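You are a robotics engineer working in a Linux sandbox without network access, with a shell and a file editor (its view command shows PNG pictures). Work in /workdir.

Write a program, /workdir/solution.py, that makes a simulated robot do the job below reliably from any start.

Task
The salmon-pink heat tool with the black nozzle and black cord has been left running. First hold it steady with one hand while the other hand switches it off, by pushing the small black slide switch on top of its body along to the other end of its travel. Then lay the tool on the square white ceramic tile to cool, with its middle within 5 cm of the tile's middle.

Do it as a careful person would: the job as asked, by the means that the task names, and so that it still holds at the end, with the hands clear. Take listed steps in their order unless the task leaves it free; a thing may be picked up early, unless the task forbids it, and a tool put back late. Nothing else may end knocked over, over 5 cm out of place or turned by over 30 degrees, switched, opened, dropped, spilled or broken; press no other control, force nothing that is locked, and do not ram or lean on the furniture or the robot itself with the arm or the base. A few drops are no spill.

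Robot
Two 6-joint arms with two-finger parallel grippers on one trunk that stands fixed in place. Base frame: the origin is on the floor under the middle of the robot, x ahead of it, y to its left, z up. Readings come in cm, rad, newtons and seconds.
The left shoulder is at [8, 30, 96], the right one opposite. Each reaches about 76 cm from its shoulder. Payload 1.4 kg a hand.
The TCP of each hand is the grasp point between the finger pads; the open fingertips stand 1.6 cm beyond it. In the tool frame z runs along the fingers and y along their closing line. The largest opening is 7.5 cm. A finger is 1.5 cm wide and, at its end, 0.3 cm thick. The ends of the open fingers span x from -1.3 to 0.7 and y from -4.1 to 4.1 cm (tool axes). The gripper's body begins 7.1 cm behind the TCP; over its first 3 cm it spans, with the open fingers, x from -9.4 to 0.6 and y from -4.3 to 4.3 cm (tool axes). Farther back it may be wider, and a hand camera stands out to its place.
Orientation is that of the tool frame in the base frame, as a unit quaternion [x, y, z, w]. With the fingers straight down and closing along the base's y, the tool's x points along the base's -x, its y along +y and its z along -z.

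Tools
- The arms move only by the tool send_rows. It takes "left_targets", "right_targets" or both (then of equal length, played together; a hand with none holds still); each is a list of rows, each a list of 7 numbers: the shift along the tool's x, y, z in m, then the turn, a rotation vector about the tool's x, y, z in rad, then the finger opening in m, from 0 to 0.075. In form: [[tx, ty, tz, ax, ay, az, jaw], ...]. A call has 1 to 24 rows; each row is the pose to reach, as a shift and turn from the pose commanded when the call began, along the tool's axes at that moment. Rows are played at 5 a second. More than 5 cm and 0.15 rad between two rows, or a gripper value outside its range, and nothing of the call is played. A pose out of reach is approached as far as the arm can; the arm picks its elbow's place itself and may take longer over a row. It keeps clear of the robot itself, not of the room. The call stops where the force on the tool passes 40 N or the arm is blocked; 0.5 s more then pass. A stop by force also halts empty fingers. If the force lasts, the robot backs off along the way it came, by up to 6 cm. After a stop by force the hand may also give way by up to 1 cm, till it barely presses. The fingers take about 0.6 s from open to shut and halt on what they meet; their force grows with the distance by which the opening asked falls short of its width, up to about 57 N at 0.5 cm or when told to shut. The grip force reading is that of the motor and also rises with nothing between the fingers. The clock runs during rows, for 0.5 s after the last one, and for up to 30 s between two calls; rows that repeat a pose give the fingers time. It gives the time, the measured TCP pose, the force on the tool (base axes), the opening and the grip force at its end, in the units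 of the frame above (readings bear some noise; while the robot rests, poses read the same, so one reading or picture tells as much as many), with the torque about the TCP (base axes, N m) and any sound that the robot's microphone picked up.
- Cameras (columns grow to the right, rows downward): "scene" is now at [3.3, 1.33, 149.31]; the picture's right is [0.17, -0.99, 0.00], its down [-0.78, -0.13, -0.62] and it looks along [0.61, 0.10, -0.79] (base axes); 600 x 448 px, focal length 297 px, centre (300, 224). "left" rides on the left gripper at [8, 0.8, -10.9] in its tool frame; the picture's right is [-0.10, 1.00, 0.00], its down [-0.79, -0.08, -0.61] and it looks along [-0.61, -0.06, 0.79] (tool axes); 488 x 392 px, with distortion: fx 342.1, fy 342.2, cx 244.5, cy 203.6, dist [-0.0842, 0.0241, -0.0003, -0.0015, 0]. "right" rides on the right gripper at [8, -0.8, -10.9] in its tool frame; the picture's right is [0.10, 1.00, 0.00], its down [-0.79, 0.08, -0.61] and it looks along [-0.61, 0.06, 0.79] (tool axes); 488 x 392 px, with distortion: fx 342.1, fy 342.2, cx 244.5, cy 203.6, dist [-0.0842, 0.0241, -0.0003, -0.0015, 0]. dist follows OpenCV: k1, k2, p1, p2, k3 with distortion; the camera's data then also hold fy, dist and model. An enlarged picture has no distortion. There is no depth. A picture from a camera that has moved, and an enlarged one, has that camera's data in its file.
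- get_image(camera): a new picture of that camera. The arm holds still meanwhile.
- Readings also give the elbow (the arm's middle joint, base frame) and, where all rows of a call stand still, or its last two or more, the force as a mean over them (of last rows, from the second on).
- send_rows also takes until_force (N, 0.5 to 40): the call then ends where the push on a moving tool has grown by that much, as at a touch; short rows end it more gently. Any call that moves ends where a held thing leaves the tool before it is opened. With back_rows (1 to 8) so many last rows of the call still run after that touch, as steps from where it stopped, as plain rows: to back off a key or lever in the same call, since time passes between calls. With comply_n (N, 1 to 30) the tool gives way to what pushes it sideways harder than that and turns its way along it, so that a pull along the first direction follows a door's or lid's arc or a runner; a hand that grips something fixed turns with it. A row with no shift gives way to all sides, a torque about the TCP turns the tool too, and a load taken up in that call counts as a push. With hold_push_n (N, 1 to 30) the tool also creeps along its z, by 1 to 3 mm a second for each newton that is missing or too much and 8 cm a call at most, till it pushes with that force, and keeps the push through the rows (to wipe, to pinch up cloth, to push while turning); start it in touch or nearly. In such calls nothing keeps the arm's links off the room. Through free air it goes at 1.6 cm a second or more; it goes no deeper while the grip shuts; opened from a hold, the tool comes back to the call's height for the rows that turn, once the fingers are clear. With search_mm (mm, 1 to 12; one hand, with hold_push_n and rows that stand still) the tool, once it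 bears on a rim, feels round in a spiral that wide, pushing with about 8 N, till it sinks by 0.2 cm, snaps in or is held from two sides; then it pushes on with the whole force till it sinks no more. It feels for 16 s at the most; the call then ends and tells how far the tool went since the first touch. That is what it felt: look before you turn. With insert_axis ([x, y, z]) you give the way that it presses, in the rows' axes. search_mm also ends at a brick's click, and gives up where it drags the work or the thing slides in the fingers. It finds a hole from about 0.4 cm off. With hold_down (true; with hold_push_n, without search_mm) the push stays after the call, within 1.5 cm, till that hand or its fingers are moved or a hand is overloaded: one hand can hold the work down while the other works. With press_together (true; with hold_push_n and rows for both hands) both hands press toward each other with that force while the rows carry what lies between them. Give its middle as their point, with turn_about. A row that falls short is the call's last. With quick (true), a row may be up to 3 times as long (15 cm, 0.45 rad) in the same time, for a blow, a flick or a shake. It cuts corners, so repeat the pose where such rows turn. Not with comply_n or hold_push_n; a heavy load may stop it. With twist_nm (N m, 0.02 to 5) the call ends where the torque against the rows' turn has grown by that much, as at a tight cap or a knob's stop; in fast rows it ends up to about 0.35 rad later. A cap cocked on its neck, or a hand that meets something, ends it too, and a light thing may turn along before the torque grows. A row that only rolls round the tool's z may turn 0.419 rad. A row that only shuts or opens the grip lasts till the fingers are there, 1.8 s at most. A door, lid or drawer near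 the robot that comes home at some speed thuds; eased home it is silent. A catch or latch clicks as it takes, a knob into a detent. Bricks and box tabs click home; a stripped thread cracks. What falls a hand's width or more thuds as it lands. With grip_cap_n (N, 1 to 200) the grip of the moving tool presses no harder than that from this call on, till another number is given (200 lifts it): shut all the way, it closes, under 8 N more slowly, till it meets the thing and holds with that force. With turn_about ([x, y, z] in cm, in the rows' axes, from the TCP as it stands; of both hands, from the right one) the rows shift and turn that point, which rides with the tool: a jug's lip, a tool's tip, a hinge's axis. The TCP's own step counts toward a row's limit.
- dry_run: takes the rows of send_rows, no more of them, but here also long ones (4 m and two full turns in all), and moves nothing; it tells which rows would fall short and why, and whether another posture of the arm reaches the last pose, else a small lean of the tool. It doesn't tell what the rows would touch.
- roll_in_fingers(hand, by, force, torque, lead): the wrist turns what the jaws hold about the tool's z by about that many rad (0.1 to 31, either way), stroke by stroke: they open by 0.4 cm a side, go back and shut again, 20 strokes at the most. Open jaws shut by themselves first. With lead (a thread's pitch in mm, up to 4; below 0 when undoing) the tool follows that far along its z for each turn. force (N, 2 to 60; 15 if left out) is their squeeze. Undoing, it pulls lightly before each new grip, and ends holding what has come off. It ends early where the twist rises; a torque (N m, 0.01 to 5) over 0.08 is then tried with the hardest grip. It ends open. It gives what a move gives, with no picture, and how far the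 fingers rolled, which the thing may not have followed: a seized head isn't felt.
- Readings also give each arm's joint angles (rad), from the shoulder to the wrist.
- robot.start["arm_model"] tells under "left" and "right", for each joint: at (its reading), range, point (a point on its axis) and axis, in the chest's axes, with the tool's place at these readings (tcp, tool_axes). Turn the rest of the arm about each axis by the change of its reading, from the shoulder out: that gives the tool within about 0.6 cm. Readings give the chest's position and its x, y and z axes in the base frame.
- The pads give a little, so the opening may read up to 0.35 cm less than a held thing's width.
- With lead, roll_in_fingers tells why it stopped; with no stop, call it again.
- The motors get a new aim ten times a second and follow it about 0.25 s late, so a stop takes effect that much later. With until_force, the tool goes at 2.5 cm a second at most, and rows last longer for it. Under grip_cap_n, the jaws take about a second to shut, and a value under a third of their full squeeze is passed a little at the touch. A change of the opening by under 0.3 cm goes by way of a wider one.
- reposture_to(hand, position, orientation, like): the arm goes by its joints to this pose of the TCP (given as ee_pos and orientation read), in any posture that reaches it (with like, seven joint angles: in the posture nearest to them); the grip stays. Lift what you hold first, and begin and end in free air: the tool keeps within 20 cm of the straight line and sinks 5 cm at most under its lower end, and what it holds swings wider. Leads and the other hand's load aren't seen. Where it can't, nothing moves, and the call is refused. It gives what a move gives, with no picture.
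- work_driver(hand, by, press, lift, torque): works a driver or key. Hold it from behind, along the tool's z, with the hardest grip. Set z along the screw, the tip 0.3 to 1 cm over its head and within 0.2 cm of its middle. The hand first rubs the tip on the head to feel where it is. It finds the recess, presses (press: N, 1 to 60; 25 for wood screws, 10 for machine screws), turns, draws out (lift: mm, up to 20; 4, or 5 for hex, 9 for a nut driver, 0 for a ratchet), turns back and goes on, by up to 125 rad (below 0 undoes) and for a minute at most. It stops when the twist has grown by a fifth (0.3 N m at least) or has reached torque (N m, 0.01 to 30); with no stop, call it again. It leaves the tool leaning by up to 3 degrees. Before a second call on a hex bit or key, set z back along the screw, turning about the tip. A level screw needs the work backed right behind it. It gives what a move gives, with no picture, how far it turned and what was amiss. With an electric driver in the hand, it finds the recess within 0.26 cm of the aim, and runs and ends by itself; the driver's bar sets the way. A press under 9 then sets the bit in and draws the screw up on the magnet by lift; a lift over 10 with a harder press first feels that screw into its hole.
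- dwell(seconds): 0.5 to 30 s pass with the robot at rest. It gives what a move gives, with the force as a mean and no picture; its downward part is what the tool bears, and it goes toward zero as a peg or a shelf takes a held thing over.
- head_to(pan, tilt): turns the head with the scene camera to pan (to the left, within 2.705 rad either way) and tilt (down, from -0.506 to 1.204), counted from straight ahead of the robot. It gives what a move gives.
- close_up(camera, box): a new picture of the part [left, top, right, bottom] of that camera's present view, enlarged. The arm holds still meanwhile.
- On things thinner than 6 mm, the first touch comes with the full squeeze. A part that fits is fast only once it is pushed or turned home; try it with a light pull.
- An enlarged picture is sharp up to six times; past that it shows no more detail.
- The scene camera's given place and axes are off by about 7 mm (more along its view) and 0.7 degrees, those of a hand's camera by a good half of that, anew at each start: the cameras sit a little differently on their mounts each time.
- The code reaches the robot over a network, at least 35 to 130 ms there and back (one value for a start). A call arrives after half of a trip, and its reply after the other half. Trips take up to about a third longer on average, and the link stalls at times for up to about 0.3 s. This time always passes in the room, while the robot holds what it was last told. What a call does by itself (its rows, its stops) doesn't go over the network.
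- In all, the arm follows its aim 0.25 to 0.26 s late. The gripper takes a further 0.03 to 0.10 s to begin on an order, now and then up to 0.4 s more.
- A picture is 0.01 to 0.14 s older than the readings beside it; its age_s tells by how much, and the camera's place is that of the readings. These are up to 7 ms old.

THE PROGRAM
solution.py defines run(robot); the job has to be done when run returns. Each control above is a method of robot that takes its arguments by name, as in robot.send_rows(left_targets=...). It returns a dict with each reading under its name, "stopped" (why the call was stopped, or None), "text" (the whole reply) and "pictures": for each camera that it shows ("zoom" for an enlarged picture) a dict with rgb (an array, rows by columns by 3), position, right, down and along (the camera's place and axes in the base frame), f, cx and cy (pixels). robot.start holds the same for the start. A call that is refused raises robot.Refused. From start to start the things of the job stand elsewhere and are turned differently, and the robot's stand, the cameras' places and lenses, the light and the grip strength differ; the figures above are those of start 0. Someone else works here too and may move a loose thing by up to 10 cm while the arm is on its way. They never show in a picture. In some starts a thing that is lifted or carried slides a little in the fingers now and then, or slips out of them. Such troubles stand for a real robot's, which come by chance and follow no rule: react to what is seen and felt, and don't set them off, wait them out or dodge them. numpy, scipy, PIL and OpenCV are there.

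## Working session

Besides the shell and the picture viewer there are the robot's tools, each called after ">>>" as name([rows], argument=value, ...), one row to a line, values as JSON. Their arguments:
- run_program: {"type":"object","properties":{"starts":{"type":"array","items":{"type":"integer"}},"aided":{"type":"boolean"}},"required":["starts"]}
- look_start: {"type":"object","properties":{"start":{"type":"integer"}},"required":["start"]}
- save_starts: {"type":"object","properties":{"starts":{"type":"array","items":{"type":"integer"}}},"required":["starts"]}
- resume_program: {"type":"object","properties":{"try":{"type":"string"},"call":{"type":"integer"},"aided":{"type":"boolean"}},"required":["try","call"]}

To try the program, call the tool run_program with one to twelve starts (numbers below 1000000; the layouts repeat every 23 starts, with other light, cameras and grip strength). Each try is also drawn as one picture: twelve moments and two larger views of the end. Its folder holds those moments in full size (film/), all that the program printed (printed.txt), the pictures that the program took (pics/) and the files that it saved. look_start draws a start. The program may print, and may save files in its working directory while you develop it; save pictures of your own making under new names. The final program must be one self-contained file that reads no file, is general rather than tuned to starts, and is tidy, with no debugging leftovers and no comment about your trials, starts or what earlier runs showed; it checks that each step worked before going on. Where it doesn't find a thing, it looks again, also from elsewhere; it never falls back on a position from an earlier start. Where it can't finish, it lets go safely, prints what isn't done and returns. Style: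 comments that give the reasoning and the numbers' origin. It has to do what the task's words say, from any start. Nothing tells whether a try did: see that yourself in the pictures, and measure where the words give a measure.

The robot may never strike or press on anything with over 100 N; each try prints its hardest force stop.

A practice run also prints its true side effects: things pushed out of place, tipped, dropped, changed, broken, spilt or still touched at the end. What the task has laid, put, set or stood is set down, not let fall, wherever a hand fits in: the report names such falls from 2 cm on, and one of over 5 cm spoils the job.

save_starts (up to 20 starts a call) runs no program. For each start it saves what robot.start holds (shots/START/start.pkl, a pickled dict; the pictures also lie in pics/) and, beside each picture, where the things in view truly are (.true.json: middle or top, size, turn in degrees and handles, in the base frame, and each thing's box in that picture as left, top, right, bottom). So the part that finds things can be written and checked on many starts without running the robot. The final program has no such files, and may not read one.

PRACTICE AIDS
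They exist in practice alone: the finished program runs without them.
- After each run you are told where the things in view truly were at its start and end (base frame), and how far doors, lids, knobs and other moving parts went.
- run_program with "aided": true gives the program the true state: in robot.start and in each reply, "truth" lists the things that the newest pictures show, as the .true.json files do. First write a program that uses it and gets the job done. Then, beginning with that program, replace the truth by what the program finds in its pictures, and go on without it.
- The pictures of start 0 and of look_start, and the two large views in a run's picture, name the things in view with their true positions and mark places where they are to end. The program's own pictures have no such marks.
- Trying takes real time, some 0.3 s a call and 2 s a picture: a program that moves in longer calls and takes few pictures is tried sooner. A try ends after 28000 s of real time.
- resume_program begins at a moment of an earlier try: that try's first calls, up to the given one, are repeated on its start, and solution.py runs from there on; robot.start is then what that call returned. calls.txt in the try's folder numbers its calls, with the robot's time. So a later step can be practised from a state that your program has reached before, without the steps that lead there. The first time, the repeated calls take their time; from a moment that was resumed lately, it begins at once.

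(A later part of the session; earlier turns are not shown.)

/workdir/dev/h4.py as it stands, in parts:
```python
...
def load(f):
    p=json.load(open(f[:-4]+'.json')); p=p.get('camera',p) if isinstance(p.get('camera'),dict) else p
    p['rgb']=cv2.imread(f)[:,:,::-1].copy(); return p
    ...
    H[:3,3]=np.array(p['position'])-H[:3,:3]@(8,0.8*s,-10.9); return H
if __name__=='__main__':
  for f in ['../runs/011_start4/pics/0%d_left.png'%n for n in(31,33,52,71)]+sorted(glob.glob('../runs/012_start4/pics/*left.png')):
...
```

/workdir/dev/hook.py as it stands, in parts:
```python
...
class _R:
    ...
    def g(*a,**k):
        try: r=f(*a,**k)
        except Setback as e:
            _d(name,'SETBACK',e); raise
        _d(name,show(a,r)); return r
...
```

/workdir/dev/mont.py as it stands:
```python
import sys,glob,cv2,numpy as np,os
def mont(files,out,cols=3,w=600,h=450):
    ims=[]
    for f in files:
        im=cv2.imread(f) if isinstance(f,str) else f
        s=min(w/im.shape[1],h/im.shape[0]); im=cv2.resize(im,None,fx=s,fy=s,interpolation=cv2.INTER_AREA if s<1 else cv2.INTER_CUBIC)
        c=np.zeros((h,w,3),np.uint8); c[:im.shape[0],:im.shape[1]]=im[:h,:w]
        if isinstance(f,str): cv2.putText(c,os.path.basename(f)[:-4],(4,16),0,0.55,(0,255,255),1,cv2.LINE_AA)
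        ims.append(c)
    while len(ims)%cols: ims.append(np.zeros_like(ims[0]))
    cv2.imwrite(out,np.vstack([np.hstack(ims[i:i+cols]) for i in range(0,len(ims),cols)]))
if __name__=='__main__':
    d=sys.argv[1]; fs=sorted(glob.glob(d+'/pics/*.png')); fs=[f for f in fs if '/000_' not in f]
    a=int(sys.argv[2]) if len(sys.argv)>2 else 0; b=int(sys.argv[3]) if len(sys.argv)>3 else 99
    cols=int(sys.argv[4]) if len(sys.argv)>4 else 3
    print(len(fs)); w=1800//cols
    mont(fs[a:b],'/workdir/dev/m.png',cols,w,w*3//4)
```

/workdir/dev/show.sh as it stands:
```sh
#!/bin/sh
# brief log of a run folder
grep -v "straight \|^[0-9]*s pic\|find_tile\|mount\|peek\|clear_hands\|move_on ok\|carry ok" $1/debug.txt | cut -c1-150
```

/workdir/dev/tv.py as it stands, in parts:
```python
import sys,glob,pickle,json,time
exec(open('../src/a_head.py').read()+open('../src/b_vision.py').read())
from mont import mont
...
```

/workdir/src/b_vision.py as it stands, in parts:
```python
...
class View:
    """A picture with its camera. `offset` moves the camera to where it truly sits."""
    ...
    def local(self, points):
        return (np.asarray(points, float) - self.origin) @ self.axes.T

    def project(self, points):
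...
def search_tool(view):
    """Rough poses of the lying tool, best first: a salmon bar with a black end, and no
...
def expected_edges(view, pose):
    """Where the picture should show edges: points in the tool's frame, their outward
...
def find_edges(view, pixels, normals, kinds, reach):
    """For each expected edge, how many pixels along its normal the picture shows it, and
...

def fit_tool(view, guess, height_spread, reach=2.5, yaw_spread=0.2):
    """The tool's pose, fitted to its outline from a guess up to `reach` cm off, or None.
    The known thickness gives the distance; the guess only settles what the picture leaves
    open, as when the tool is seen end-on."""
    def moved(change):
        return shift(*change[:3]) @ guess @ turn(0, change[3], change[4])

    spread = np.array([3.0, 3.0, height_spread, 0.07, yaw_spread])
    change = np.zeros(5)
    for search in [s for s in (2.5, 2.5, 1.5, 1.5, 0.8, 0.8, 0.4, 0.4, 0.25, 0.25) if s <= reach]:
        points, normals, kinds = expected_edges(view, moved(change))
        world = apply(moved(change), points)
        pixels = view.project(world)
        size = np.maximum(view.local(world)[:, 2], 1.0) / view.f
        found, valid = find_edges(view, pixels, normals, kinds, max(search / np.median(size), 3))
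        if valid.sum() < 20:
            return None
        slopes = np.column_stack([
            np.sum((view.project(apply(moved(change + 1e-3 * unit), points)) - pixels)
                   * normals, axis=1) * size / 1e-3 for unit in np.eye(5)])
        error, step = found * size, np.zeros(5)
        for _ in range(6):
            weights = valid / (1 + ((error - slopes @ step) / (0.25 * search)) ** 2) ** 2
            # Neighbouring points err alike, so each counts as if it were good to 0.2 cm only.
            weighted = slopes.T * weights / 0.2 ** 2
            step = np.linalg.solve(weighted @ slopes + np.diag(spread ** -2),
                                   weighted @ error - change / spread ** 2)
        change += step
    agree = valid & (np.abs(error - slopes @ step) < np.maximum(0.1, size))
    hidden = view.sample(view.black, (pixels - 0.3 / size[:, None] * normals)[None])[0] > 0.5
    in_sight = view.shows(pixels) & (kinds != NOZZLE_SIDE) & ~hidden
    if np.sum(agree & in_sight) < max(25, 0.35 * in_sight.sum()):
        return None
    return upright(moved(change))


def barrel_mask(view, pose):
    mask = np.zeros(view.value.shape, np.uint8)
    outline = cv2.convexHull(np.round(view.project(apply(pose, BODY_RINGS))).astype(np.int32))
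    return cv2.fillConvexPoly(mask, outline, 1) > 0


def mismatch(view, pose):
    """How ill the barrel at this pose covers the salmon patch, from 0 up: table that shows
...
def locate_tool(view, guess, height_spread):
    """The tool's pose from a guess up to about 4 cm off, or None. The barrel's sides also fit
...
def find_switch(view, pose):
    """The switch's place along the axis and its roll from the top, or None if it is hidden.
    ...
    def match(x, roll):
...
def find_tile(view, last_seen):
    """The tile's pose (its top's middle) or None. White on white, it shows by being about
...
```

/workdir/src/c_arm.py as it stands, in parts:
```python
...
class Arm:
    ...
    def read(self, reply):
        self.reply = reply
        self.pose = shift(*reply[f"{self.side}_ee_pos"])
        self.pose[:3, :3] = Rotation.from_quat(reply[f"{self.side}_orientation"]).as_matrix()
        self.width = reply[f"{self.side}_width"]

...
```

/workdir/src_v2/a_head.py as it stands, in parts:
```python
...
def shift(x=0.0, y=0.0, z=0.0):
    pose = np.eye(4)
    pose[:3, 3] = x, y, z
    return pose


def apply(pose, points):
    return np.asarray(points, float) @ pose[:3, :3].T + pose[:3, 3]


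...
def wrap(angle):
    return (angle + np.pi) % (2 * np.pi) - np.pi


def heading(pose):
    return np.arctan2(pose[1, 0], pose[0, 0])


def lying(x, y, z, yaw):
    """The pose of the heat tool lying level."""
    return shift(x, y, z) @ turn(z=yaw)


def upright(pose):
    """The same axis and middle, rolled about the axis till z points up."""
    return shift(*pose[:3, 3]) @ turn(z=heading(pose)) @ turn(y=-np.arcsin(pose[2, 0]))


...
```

View /workdir/dev/m.png

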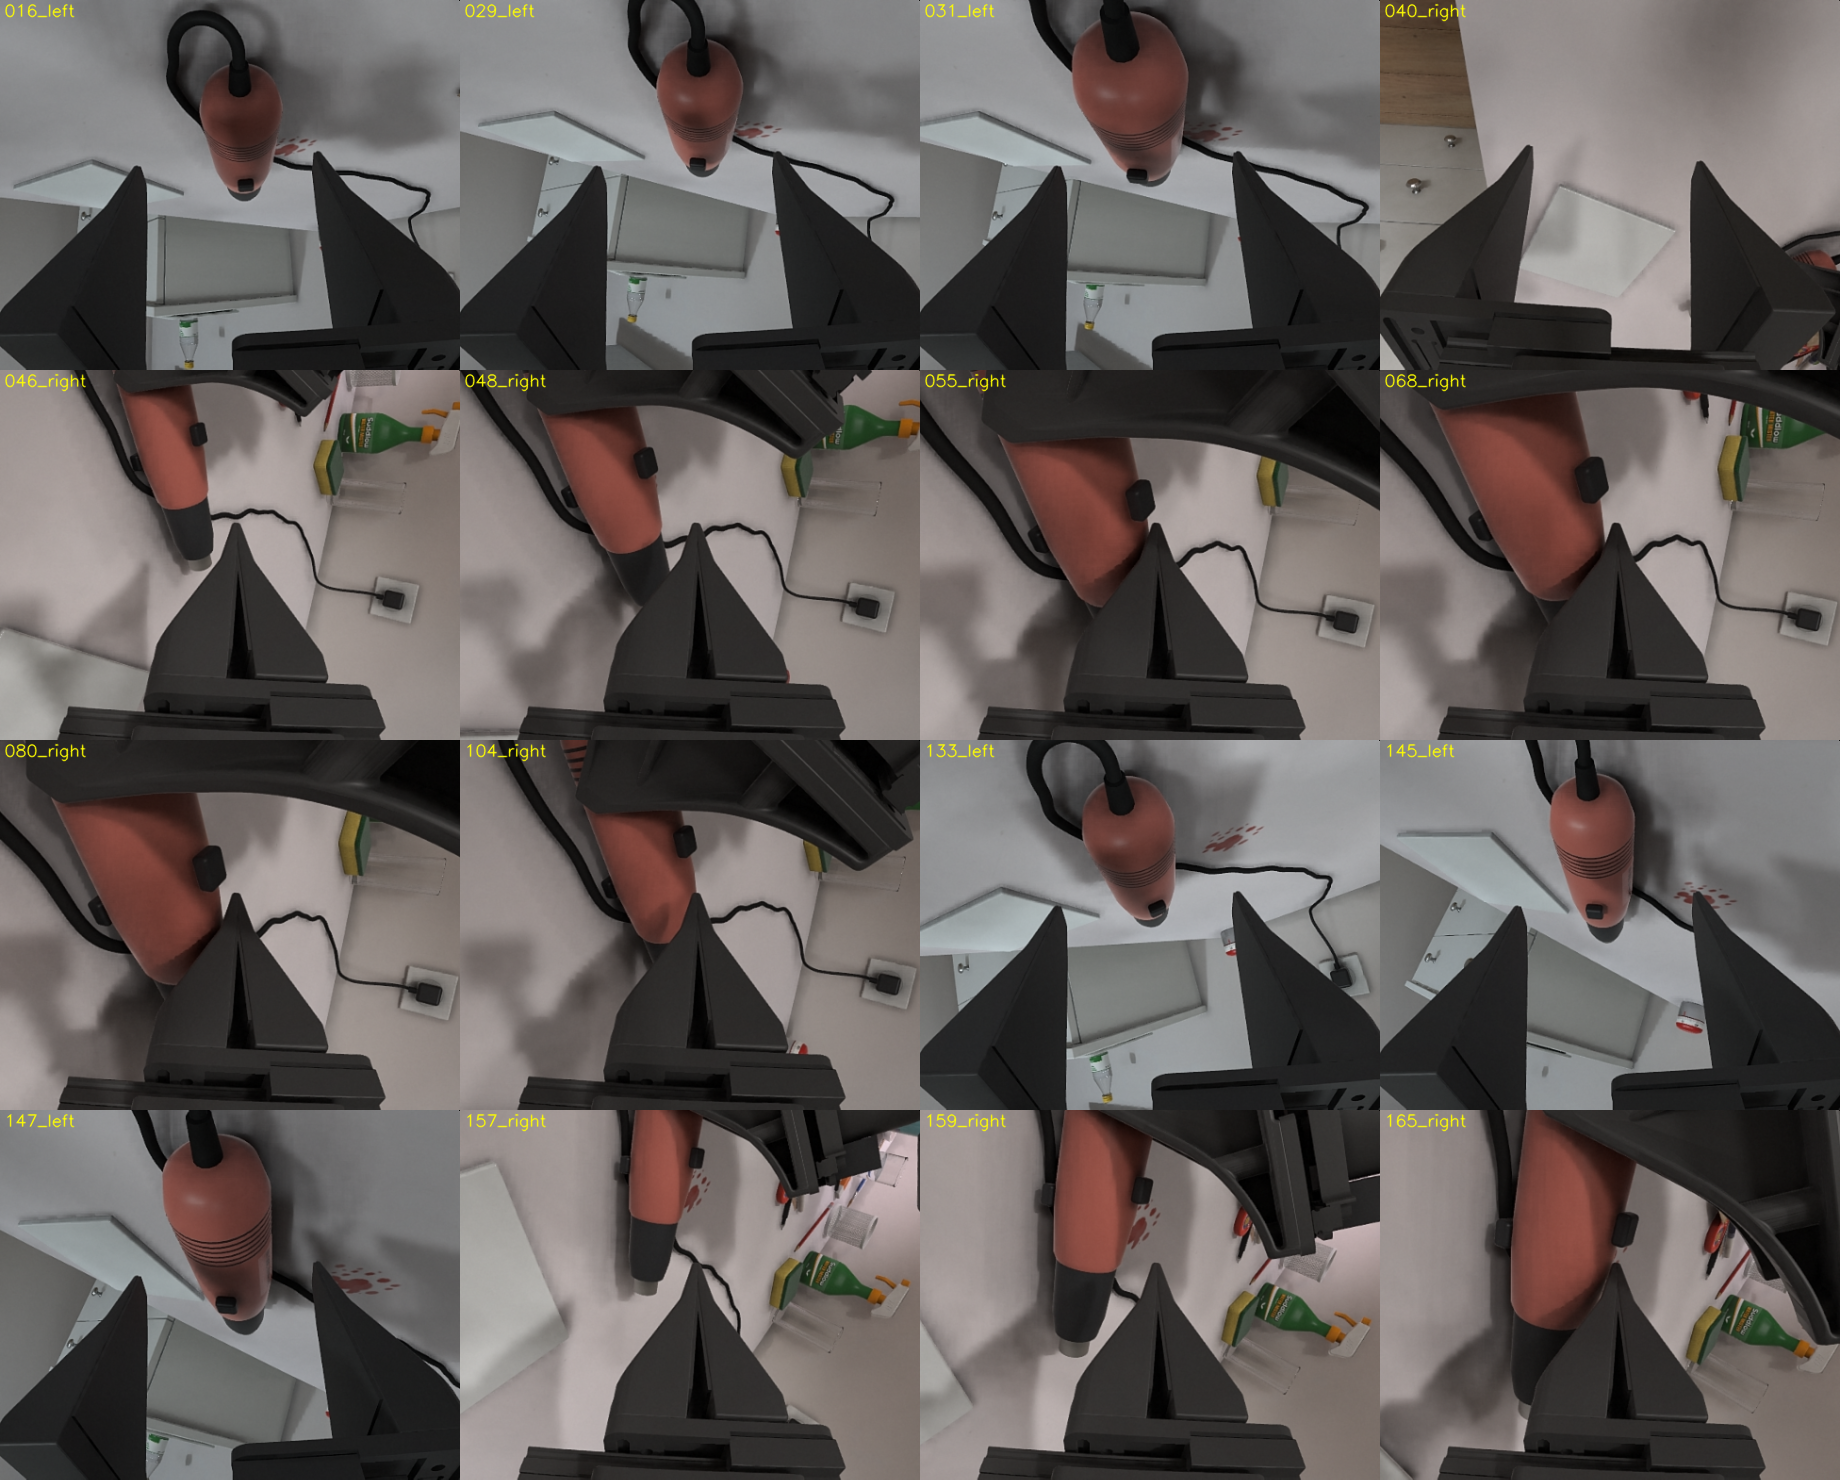

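```bash
cd /workdir/dev; grep mount ../runs/015_start11/debug.txt ../runs/015_start14/debug.txt; dev=1; ./show.sh ../runs/015_start14 | head -20; cat > k3.py <<'EOF'
from h4 import *
from mont import mont
def draw(p,v,T,tag=''):
    im=cv2.resize(p['rgb'][:,:,::-1].copy(),None,fx=2,fy=2,interpolation=cv2.INTER_CUBIC)
    if T is not None:
        pts,n,k=expected_edges(v,T); px=v.project(apply(T,pts)); size=np.maximum(v.local(apply(T,pts))[:,2],1)/v.f
        f,ok=find_edges(v,px,n,k,max(0.25/np.median(size),3))
        for a,b,c,d in zip(px,n,f,ok):
            cv2.circle(im,tuple((a*2+.5).astype(int)),1,(0,255,0) if d else (0,255,255),-1)
            if d: cv2.circle(im,tuple(((a+b*c)*2+.5).astype(int)),1,(255,0,0),-1)
    cv2.putText(im,tag,(4,20),0,0.7,(255,255,255),2); return im
if __name__=='__main__':
  ims=[]
  for f,g in(('015_start11/pics/016',(60.7,10.3,78.4,132)),('015_start11/pics/133',(61.5,5.4,78.4,139)),('015_start14/pics/015',(46.5,14.7,78.4,166))):
    p=load(f'../runs/{f}_left.png'); v=View(p); G=lying(*g[:3],np.radians(g[3])); best=None
    for a,b in itertools.product((0,-2.5,2.5),(0,-2.5,2.5)):
        T=fit_tool(v,G@shift(a,b),1.5)
        print(f,a,b,None if T is None else (T[:3,3].round(1),round(np.degrees(heading(T))),round(np.degrees(np.arcsin(T[2,0]))),round(mismatch(v,T),3)))
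        if T is not None and(best is None or mismatch(v,T)<mismatch(v,best)): best=T
    ims+=[draw(p,v,G if best is None else best,f)[:500,200:800],np.dstack([cv2.resize((v.salmon*255).astype(np.uint8),None,fx=2,fy=2)]*3)[:500,200:800]]
  mont(ims[::2]+ims[1::2],'m.png',3,600,500)
EOF
python3 k3.py
```

```text
../runs/015_start11/debug.txt:0s mount_error [-0.12  0.12  0.78]
../runs/015_start11/debug.txt:0s mount_error [ 0.1  -0.11 -0.04]
../runs/015_start11/debug.txt:11s mount_error [-0.11  0.18  0.73]
../runs/015_start11/debug.txt:48s mount_error [ 0.11 -0.14 -0.05]
../runs/015_start14/debug.txt:0s mount_error [ 0.46  0.28 -0.12]
../runs/015_start14/debug.txt:0s mount_error [0.05 0.08 0.11]
../runs/015_start14/debug.txt:11s mount_error [ 0.4   0.32 -0.14]
../runs/015_start14/debug.txt:46s mount_error [0.05 0.09 0.08]
11s locate_tool (47.4,15.0,78.6 y166 t-2) mm0.011
11s find_switch (0.96, -1)
11s survey ok (47.6,15.0,78.4 y166 t0)
11s choose_grasp left[C x6 l45 r10]
18s locate_tool None
18s take SETBACK the tool is no longer where it was
24s locate_tool (47.4,15.0,78.6 y166 t-2) mm0.011
24s find_switch (0.96, -1)
24s survey ok (47.6,15.0,78.4 y166 t0)
24s choose_grasp left[C x6 l25 r20]
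31s locate_tool (46.8,14.3,78.9 y167 t-2) mm0.012
41s take ok (46.8,14.3,78.6 y167 t0)
41s choose_place ('None', True)
48s choose_push <b-75 l60 s-105>
53s locate_tool (47.3,14.5,78.5 y165 t1) mm0.007
55s locate_tool (47.1,14.7,78.7 y166 t2) mm0.006
55s find_switch (1.2, -14)
93s land_fingertips None
94s locate_tool (47.5,14.4,78.7 y164 t1) mm0.005
94s find_switch (1.08, -33)
015_start11/pics/016 0 0 None
015_start11/pics/016 0 -2.5 None
015_start11/pics/016 0 2.5 None
015_start11/pics/016 -2.5 0 None
015_start11/pics/016 -2.5 -2.5 None
015_start11/pics/016 -2.5 2.5 None
015_start11/pics/016 2.5 0 None
015_start11/pics/016 2.5 -2.5 None
015_start11/pics/016 2.5 2.5 None
015_start11/pics/133 0 0 None
015_start11/pics/133 0 -2.5 None
015_start11/pics/133 0 2.5 None
015_start11/pics/133 -2.5 0 None
015_start11/pics/133 -2.5 -2.5 None
015_start11/pics/133 -2.5 2.5 None
015_start11/pics/133 2.5 0 None
015_start11/pics/133 2.5 -2.5 None
015_start11/pics/133 2.5 2.5 None
015_start14/pics/015 0 0 None
015_start14/pics/015 0 -2.5 None
015_start14/pics/015 0 2.5 None
015_start14/pics/015 -2.5 0 None
015_start14/pics/015 -2.5 -2.5 None
015_start14/pics/015 -2.5 2.5 None
015_start14/pics/015 2.5 0 None
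015_start14/pics/015 2.5 -2.5 None
015_start14/pics/015 2.5 2.5 None
```

View /workdir/dev/m.png

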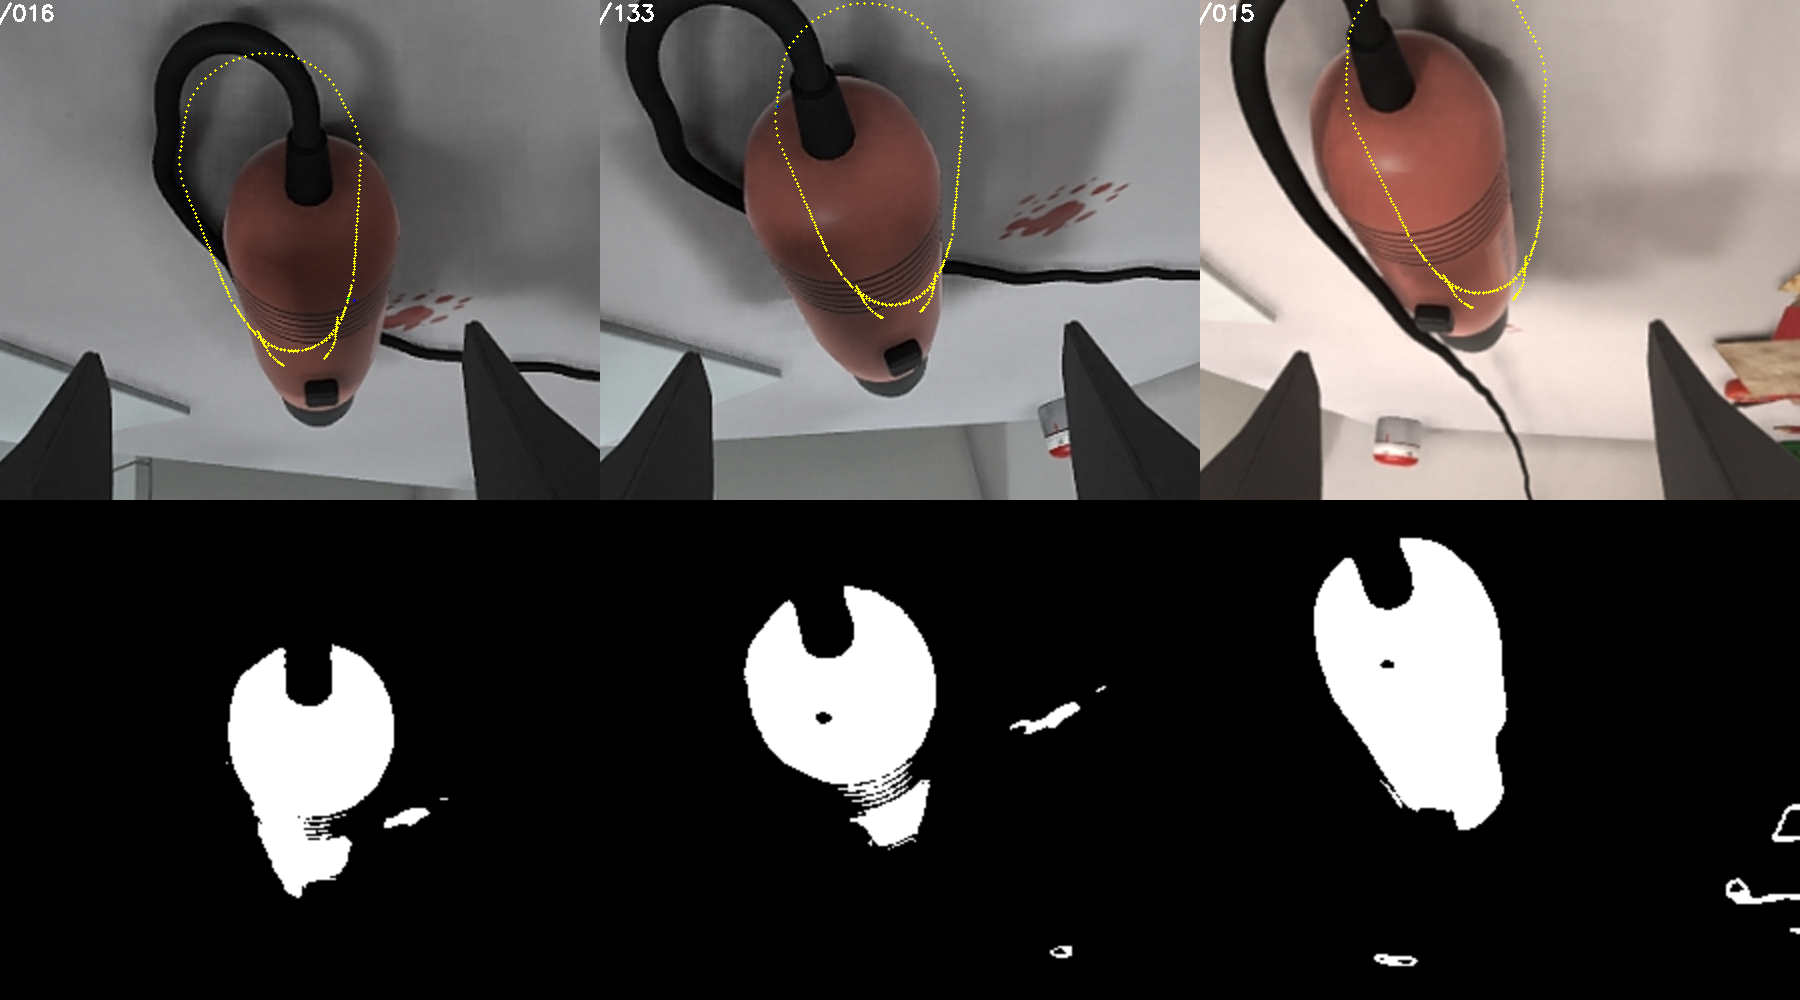

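```bash
cd /workdir/dev; cat > k4.py <<'EOF'
from k3 import *
import inspect,re
src=open('../src/b_vision.py').read(); f=src[src.index('def fit_tool'):src.index('def barrel_mask')]
f=f.replace("        if valid.sum() < 20:\n","        LOG.append((search,int(valid.sum()),change.round(2).tolist()))\n        if valid.sum() < 20:\n            LOG.append(upright(moved(change)))\n").replace("    if np.sum(agree & in_sight) <","    LOG.append((int(np.sum(agree & in_sight)),int(in_sight.sum())));LOG.append(upright(moved(change)))\n    if np.sum(agree & in_sight) <")
LOG=[]; exec(f,globals())
ims=[]
for f,g in(('015_start11/pics/016',(60.7,10.3,78.4,132)),('015_start11/pics/133',(61.5,5.4,78.4,139)),('015_start14/pics/015',(46.5,14.7,78.4,166))):
    p=load(f'../runs/{f}_left.png'); v=View(p); G=lying(*g[:3],np.radians(g[3]))
    LOG.clear(); fit_tool(v,G,1.5); print(f,*LOG[:-1],sep='\n')
    print('table redness',np.median(v.redness[v.value>0.8*v.table_value]),v.table_value)
    ims+=[draw(p,v,LOG[-1],f)[:500,200:800],cv2.applyColorMap(cv2.resize(np.clip((v.redness+.1)*300,0,255).astype(np.uint8),None,fx=2,fy=2),cv2.COLORMAP_JET)[:500,200:800]]
mont(ims[::2]+ims[1::2],'m.png',3,600,500)
EOF
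python3 k4.py
```

```text
015_start11/pics/016
(2.5, 69, [0.0, 0.0, 0.0, 0.0, 0.0])
(2.5, 58, [-1.38, 2.86, 1.45, 0.22, -0.02])
(1.5, 74, [0.68, 0.63, 1.08, 0.05, -0.02])
(1.5, 81, [2.31, -1.26, 0.65, 0.02, -0.01])
(0.8, 79, [1.57, -0.27, 1.16, -0.04, 0.01])
(0.8, 79, [1.4, -0.33, 1.47, -0.01, -0.01])
(0.4, 68, [1.36, -0.37, 1.49, -0.01, -0.02])
(0.4, 76, [1.4, -0.21, 1.5, -0.02, -0.0])
(0.25, 64, [1.36, -0.28, 1.6, -0.0, -0.01])
(0.25, 67, [1.38, -0.24, 1.61, -0.0, -0.01])
(45, 163)
table redness -0.0071798805 141.77459716796875
015_start11/pics/133
(2.5, 87, [0.0, 0.0, 0.0, 0.0, 0.0])
(2.5, 50, [-1.65, -0.06, 0.25, -0.31, 0.04])
(1.5, 78, [-0.87, -1.05, 1.54, -0.02, -0.03])
(1.5, 79, [-0.54, -0.41, 1.44, -0.05, 0.07])
(0.8, 71, [-0.43, -1.01, 1.42, 0.01, 0.0])
(0.8, 80, [-0.69, -0.31, 1.72, -0.02, 0.07])
(0.4, 56, [-0.53, -0.41, 1.72, 0.0, 0.07])
(0.4, 59, [-0.63, -0.51, 1.72, 0.01, 0.04])
(0.25, 50, [-0.69, -0.53, 1.79, 0.01, 0.04])
(0.25, 53, [-0.58, -0.53, 1.77, 0.02, 0.05])
(27, 156)
table redness -0.007574953 157.51834106445312
015_start14/pics/015
(2.5, 105, [0.0, 0.0, 0.0, 0.0, 0.0])
(2.5, 145, [1.02, -1.78, 1.17, 0.06, -0.1])
(1.5, 135, [0.71, -1.4, 1.62, 0.1, -0.03])
(1.5, 128, [0.82, -1.37, 1.51, 0.11, -0.01])
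(0.8, 118, [0.83, -1.3, 1.55, 0.11, -0.0])
(0.8, 114, [0.8, -1.26, 1.57, 0.1, -0.0])
(0.4, 118, [0.75, -1.27, 1.53, 0.11, -0.0])
(0.4, 112, [0.79, -1.26, 1.57, 0.1, -0.0])
(0.25, 108, [0.69, -1.22, 1.58, 0.1, -0.0])
(0.25, 111, [0.73, -1.2, 1.63, 0.09, -0.0])
(43, 183)
table redness 0.07320745 213.09811401367188
```

View /workdir/dev/m.png

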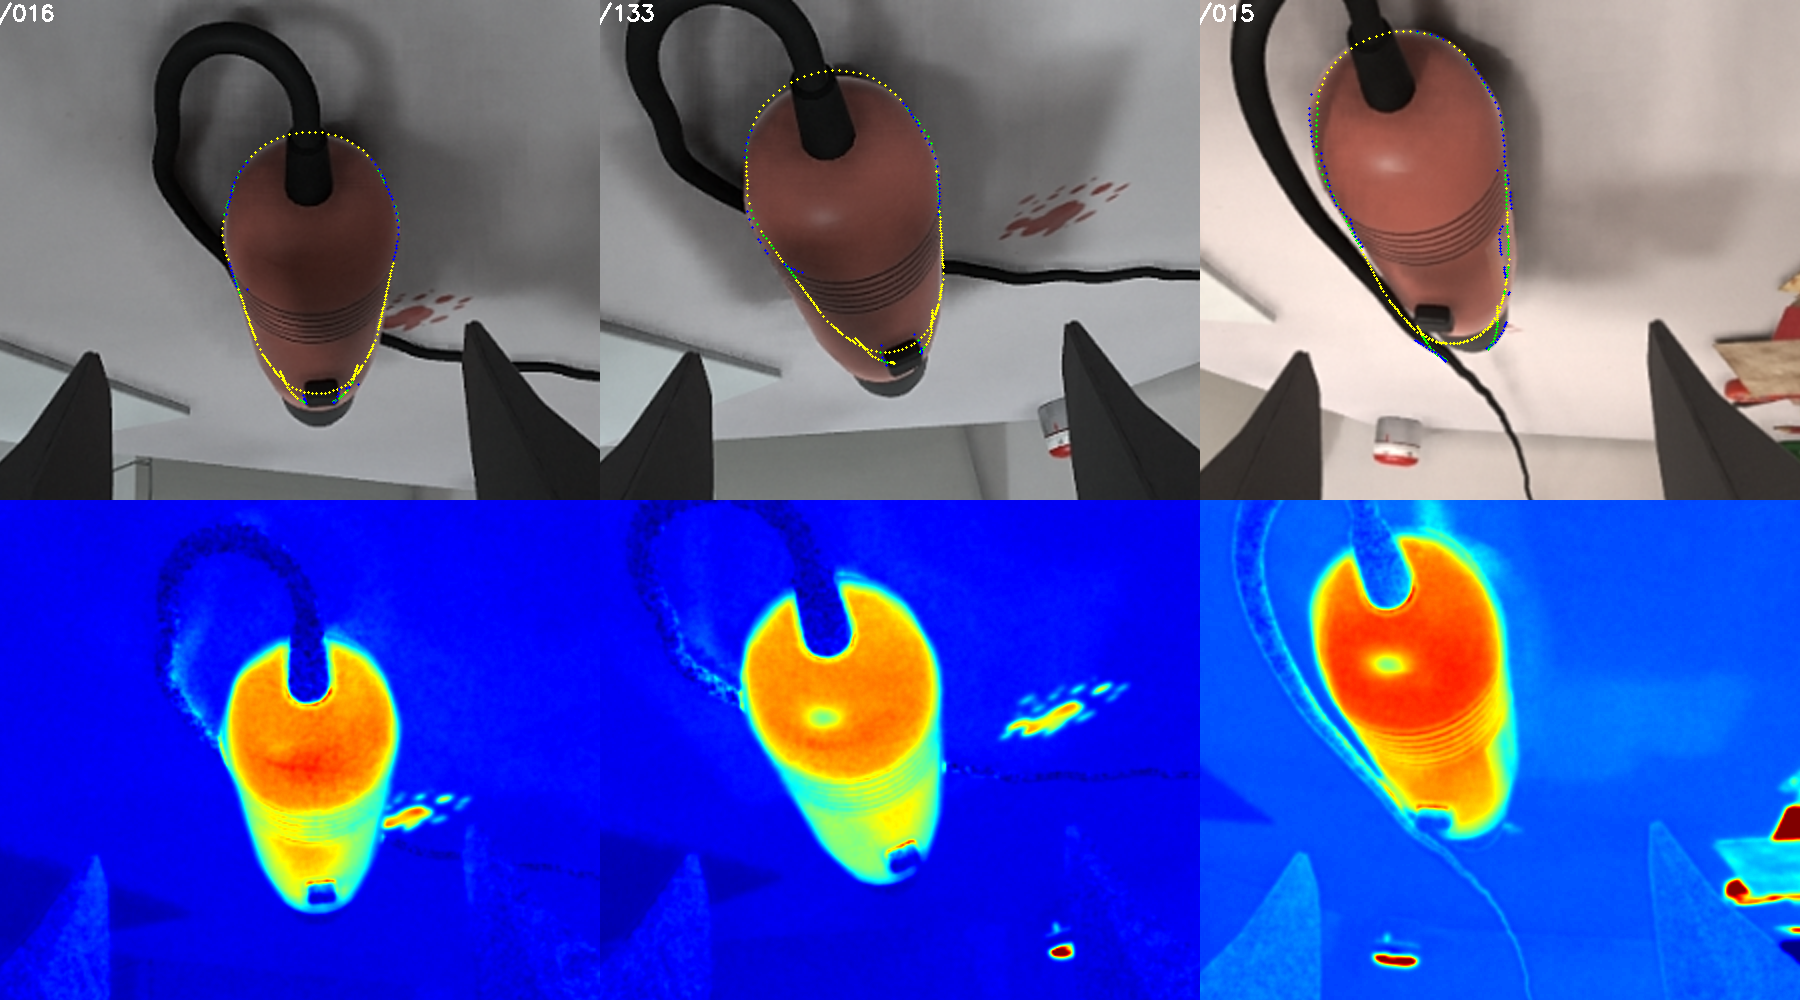

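```bash
cd /workdir/dev; cat > k5.py <<'EOF'
# regression of locate_tool / find_switch / search_tool on saved pictures: python3 k5.py SRC_DIR out.pkl
import sys,glob,json,re,pickle,time
SRC=sys.argv[1]
exec(''.join(open(SRC+'/'+f).read() for f in('a_head.py','b_vision.py')))
from multiprocessing import Pool
cv2.setNumThreads(1)
def load(f):
    p=json.load(open(f[:-4]+'.json')); p['rgb']=cv2.imread(f)[:,:,::-1].copy(); return p
items=[]
for d in sorted(glob.glob('../runs/01[1345]_start*')+glob.glob('../runs/00[678]_start*')):
    try: L=open(d+'/debug.txt').read().split('\n')
    except OSError: continue
    fs=[f for f in sorted(glob.glob(d+'/pics/*.png')) if '/000_' not in f]
    idx=[i for i,l in enumerate(L) if re.match(r'\d+s pic ',l)]
    if len(fs)!=len(idx): print('skip',d,len(fs),len(idx)); continue
    n=0
    for f,i in zip(fs,idx):
        m=re.search(r'T\[(.*?)\] y(\S+) t(\S+)(?: sw(\S+))?',L[i])
        if not m or 'mount' in L[i+1] or 'scene' in f: continue
        if 'zoom' in f and 'locate_tool' not in L[i+1]: continue
        n+=1
        if n>24: break
        items.append((f,[float(a) for a in m[1].split(',')],float(m[2]),m[4] and float(m[4])))
def one(it):
    f,c,yaw,sw=it; v=View(load(f)); rng=np.random.default_rng(abs(hash(tuple(c)))%1000)
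    G=lying(*(np.array(c)+rng.normal(0,0.7,3)*(1,1,0)),np.radians(yaw+rng.normal(0,2)))
    T=locate_tool(v,G,0.5 if 'zoom' in f else 2)
    return f,c,yaw,sw,T,None if T is None else mismatch(v,T),None if T is None else find_switch(v,T)
def two(i):
    th=[t for t in json.load(open(f'../shots/{i}/pics/000_scene.true.json'))['things'] if t['name']=='craft heat tool']
    v=View(load(f'../shots/{i}/pics/000_scene.png')); r=search_tool(v); k=find_tile(v,None)
    return i,[(round(float(np.hypot(*(p[:2,3]-th[0]['centre'][:2]))),1),round(np.degrees(wrap(heading(p)-np.radians(th[0]['yaw']))))) for p in r],k is not None
if __name__=='__main__':
    t=time.time()
    with Pool(2) as p: R=p.map(one,items,4); S=p.map(two,range(23))
    pickle.dump(R,open(sys.argv[2],'wb')); print(len(R),round(time.time()-t),'s')
    for kind in('zoom','left','right'):
        X=[r for r in R if kind in r[0]]; ok=[r for r in X if r[4] is not None]
        e=np.array([np.degrees(wrap(heading(r[4])-np.radians(r[2]))) for r in ok]); dz=np.array([r[4][2,3]-r[1][2] for r in ok])
        on=[r[6][0] for r in ok if r[6] and r[3] is not None and r[3]>0.8]; off=[r[6][0] for r in ok if r[6] and r[3] is not None and r[3]<0.1]
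        print(kind,len(X),'None',len(X)-len(ok),'mm',np.percentile([r[5] for r in ok],[50,90,100]).round(3),'yaw',np.percentile(abs(e),[50,90,100]).round(1),'dz',np.percentile(dz,[5,50,95]).round(1),'on',np.percentile(on,[0,5,50,95,100]).round(2),'off',np.percentile(off,[0,5,50,95,100]).round(2),'noswitch',sum(r[6] is None for r in ok))
    print([r[0][8:] for r in R if r[4] is None]); print(S)
EOF
cp -r ../src ../src_v3; OMP_NUM_THREADS=1 timeout 570 python3 k5.py ../src_v3 r_old.pkl
```

```text
319 96 s
zoom 85 None 0 mm [0.013 0.028 0.038] yaw [0.5 1.2 2.3] dz [-0.5 -0.1  0.2] on [0.92 0.96 1.   1.08 1.12] off [1.8  1.84 1.96 2.04 2.08] noswitch 0
left 111 None 8 mm [0.012 0.028 0.049] yaw [1.6 2.7 5. ] dz [-0.4 -0.1  0.9] on [0.16 0.59 1.04 1.32 2.56] off [1.84 1.84 1.92 2.08 2.08] noswitch 1
right 123 None 0 mm [0.01  0.025 0.07 ] yaw [1.5 2.5 5.9] dz [-1.1  0.3  1.7] on [0.16 0.16 1.08 1.5  2.4 ] off [1.16 1.48 1.84 2.16 2.36] noswitch 0
['008_start14/pics/016_left.png', '015_start11/pics/016_left.png', '015_start11/pics/029_left.png', '015_start11/pics/031_left.png', '015_start11/pics/133_left.png', '015_start11/pics/147_left.png', '015_start14/pics/015_left.png', '015_start14/pics/028_left.png']
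[(0, [(0.6, -2), (5.0, 178), (30.5, -162)], True), (1, [(1.6, 5), (5.6, 175), (30.8, -115)], True), (2, [(0.8, 0), (5.1, -180), (39.5, -80)], True), (3, [(2.0, 1), (7.0, -179), (33.9, -79)], True), (4, [(3.0, 0), (2.9, -180), (29.5, 80)], True), (5, [(0.9, 1), (5.5, -179), (29.9, -99)], True), (6, [(2.0, -2), (3.7, -172), (25.9, 168)], True), (7, [(0.5, 1), (5.7, -179), (31.5, -119)], True), (8, [(2.0, 3), (3.1, -177), (31.0, -157)], True), (9, [(2.1, -1), (7.5, 179), (27.2, -141)], True), (10, [(0.7, 5), (4.8, 175), (43.8, 15)], True), (11, [(0.6, -1), (5.8, 179), (27.5, 149)], True), (12, [(1.7, -2), (6.5, 178), (28.1, -42)], True), (13, [(2.4, -2), (3.8, 178), (29.1, 98)], True), (14, [(2.3, 4), (3.5, -176), (40.1, 164)], True), (15, [(1.4, 3), (5.0, -177), (39.4, -47)], True), (16, [(1.0, 5), (4.6, -175), (28.3, -25)], True), (17, [(0.9, -3), (6.2, 177), (25.5, 167)], True), (18, [(1.4, -2), (5.6, 178), (30.8, 88)], True), (19, [(1.3, -1), (4.9, 179), (29.2, -1)], True), (20, [(1.7, 2), (5.8, -178), (38.5, 92)], True), (21, [(1.2, -2), (4.7, 178), (36.9, 128)], True), (22, [(1.1, -1), (5.8, 179), (26.5, 129)], True)]
```

```bash
cd /workdir/dev; python3 - <<'EOF'
from h4 import *
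import matplotlib; matplotlib.use('Agg'); import matplotlib.pyplot as plt
fig,ax=plt.subplots(2,3,figsize=(15,9))
for a,f in zip(ax.flat,['../shots/3/pics/000_scene.png','../shots/11/pics/000_scene.png','../shots/22/pics/000_scene.png','../runs/015_start11/pics/133_left.png','../runs/015_start14/pics/015_left.png','../runs/014_start20/pics/088_zoom.png']):
    rgb=cv2.GaussianBlur(load(f)['rgb'].astype(np.float32),(0,0),0.7)+2; val=rgb.max(2); tv=np.percentile(val,80)
    w=np.median(rgb[(val>0.8*tv)&(rgb[...,0]<1.3*rgb[...,1])],axis=0); r=np.log(rgb/w); m=val>35
    a.hist2d((r[...,0]-r[...,1])[m],(r[...,2]-r[...,1])[m],bins=120,range=[[-0.2,1.1],[-0.8,0.3]],norm=matplotlib.colors.LogNorm()); a.set_title(f[-30:]+str(np.log(w/w[1]).round(2))); a.grid()
plt.tight_layout(); plt.savefig('m.png',dpi=80)
EOF
```

```text
Traceback (most recent call last):
  File "<stdin>", line 2, in <module>
ModuleNotFoundError: No module named 'matplotlib'
```

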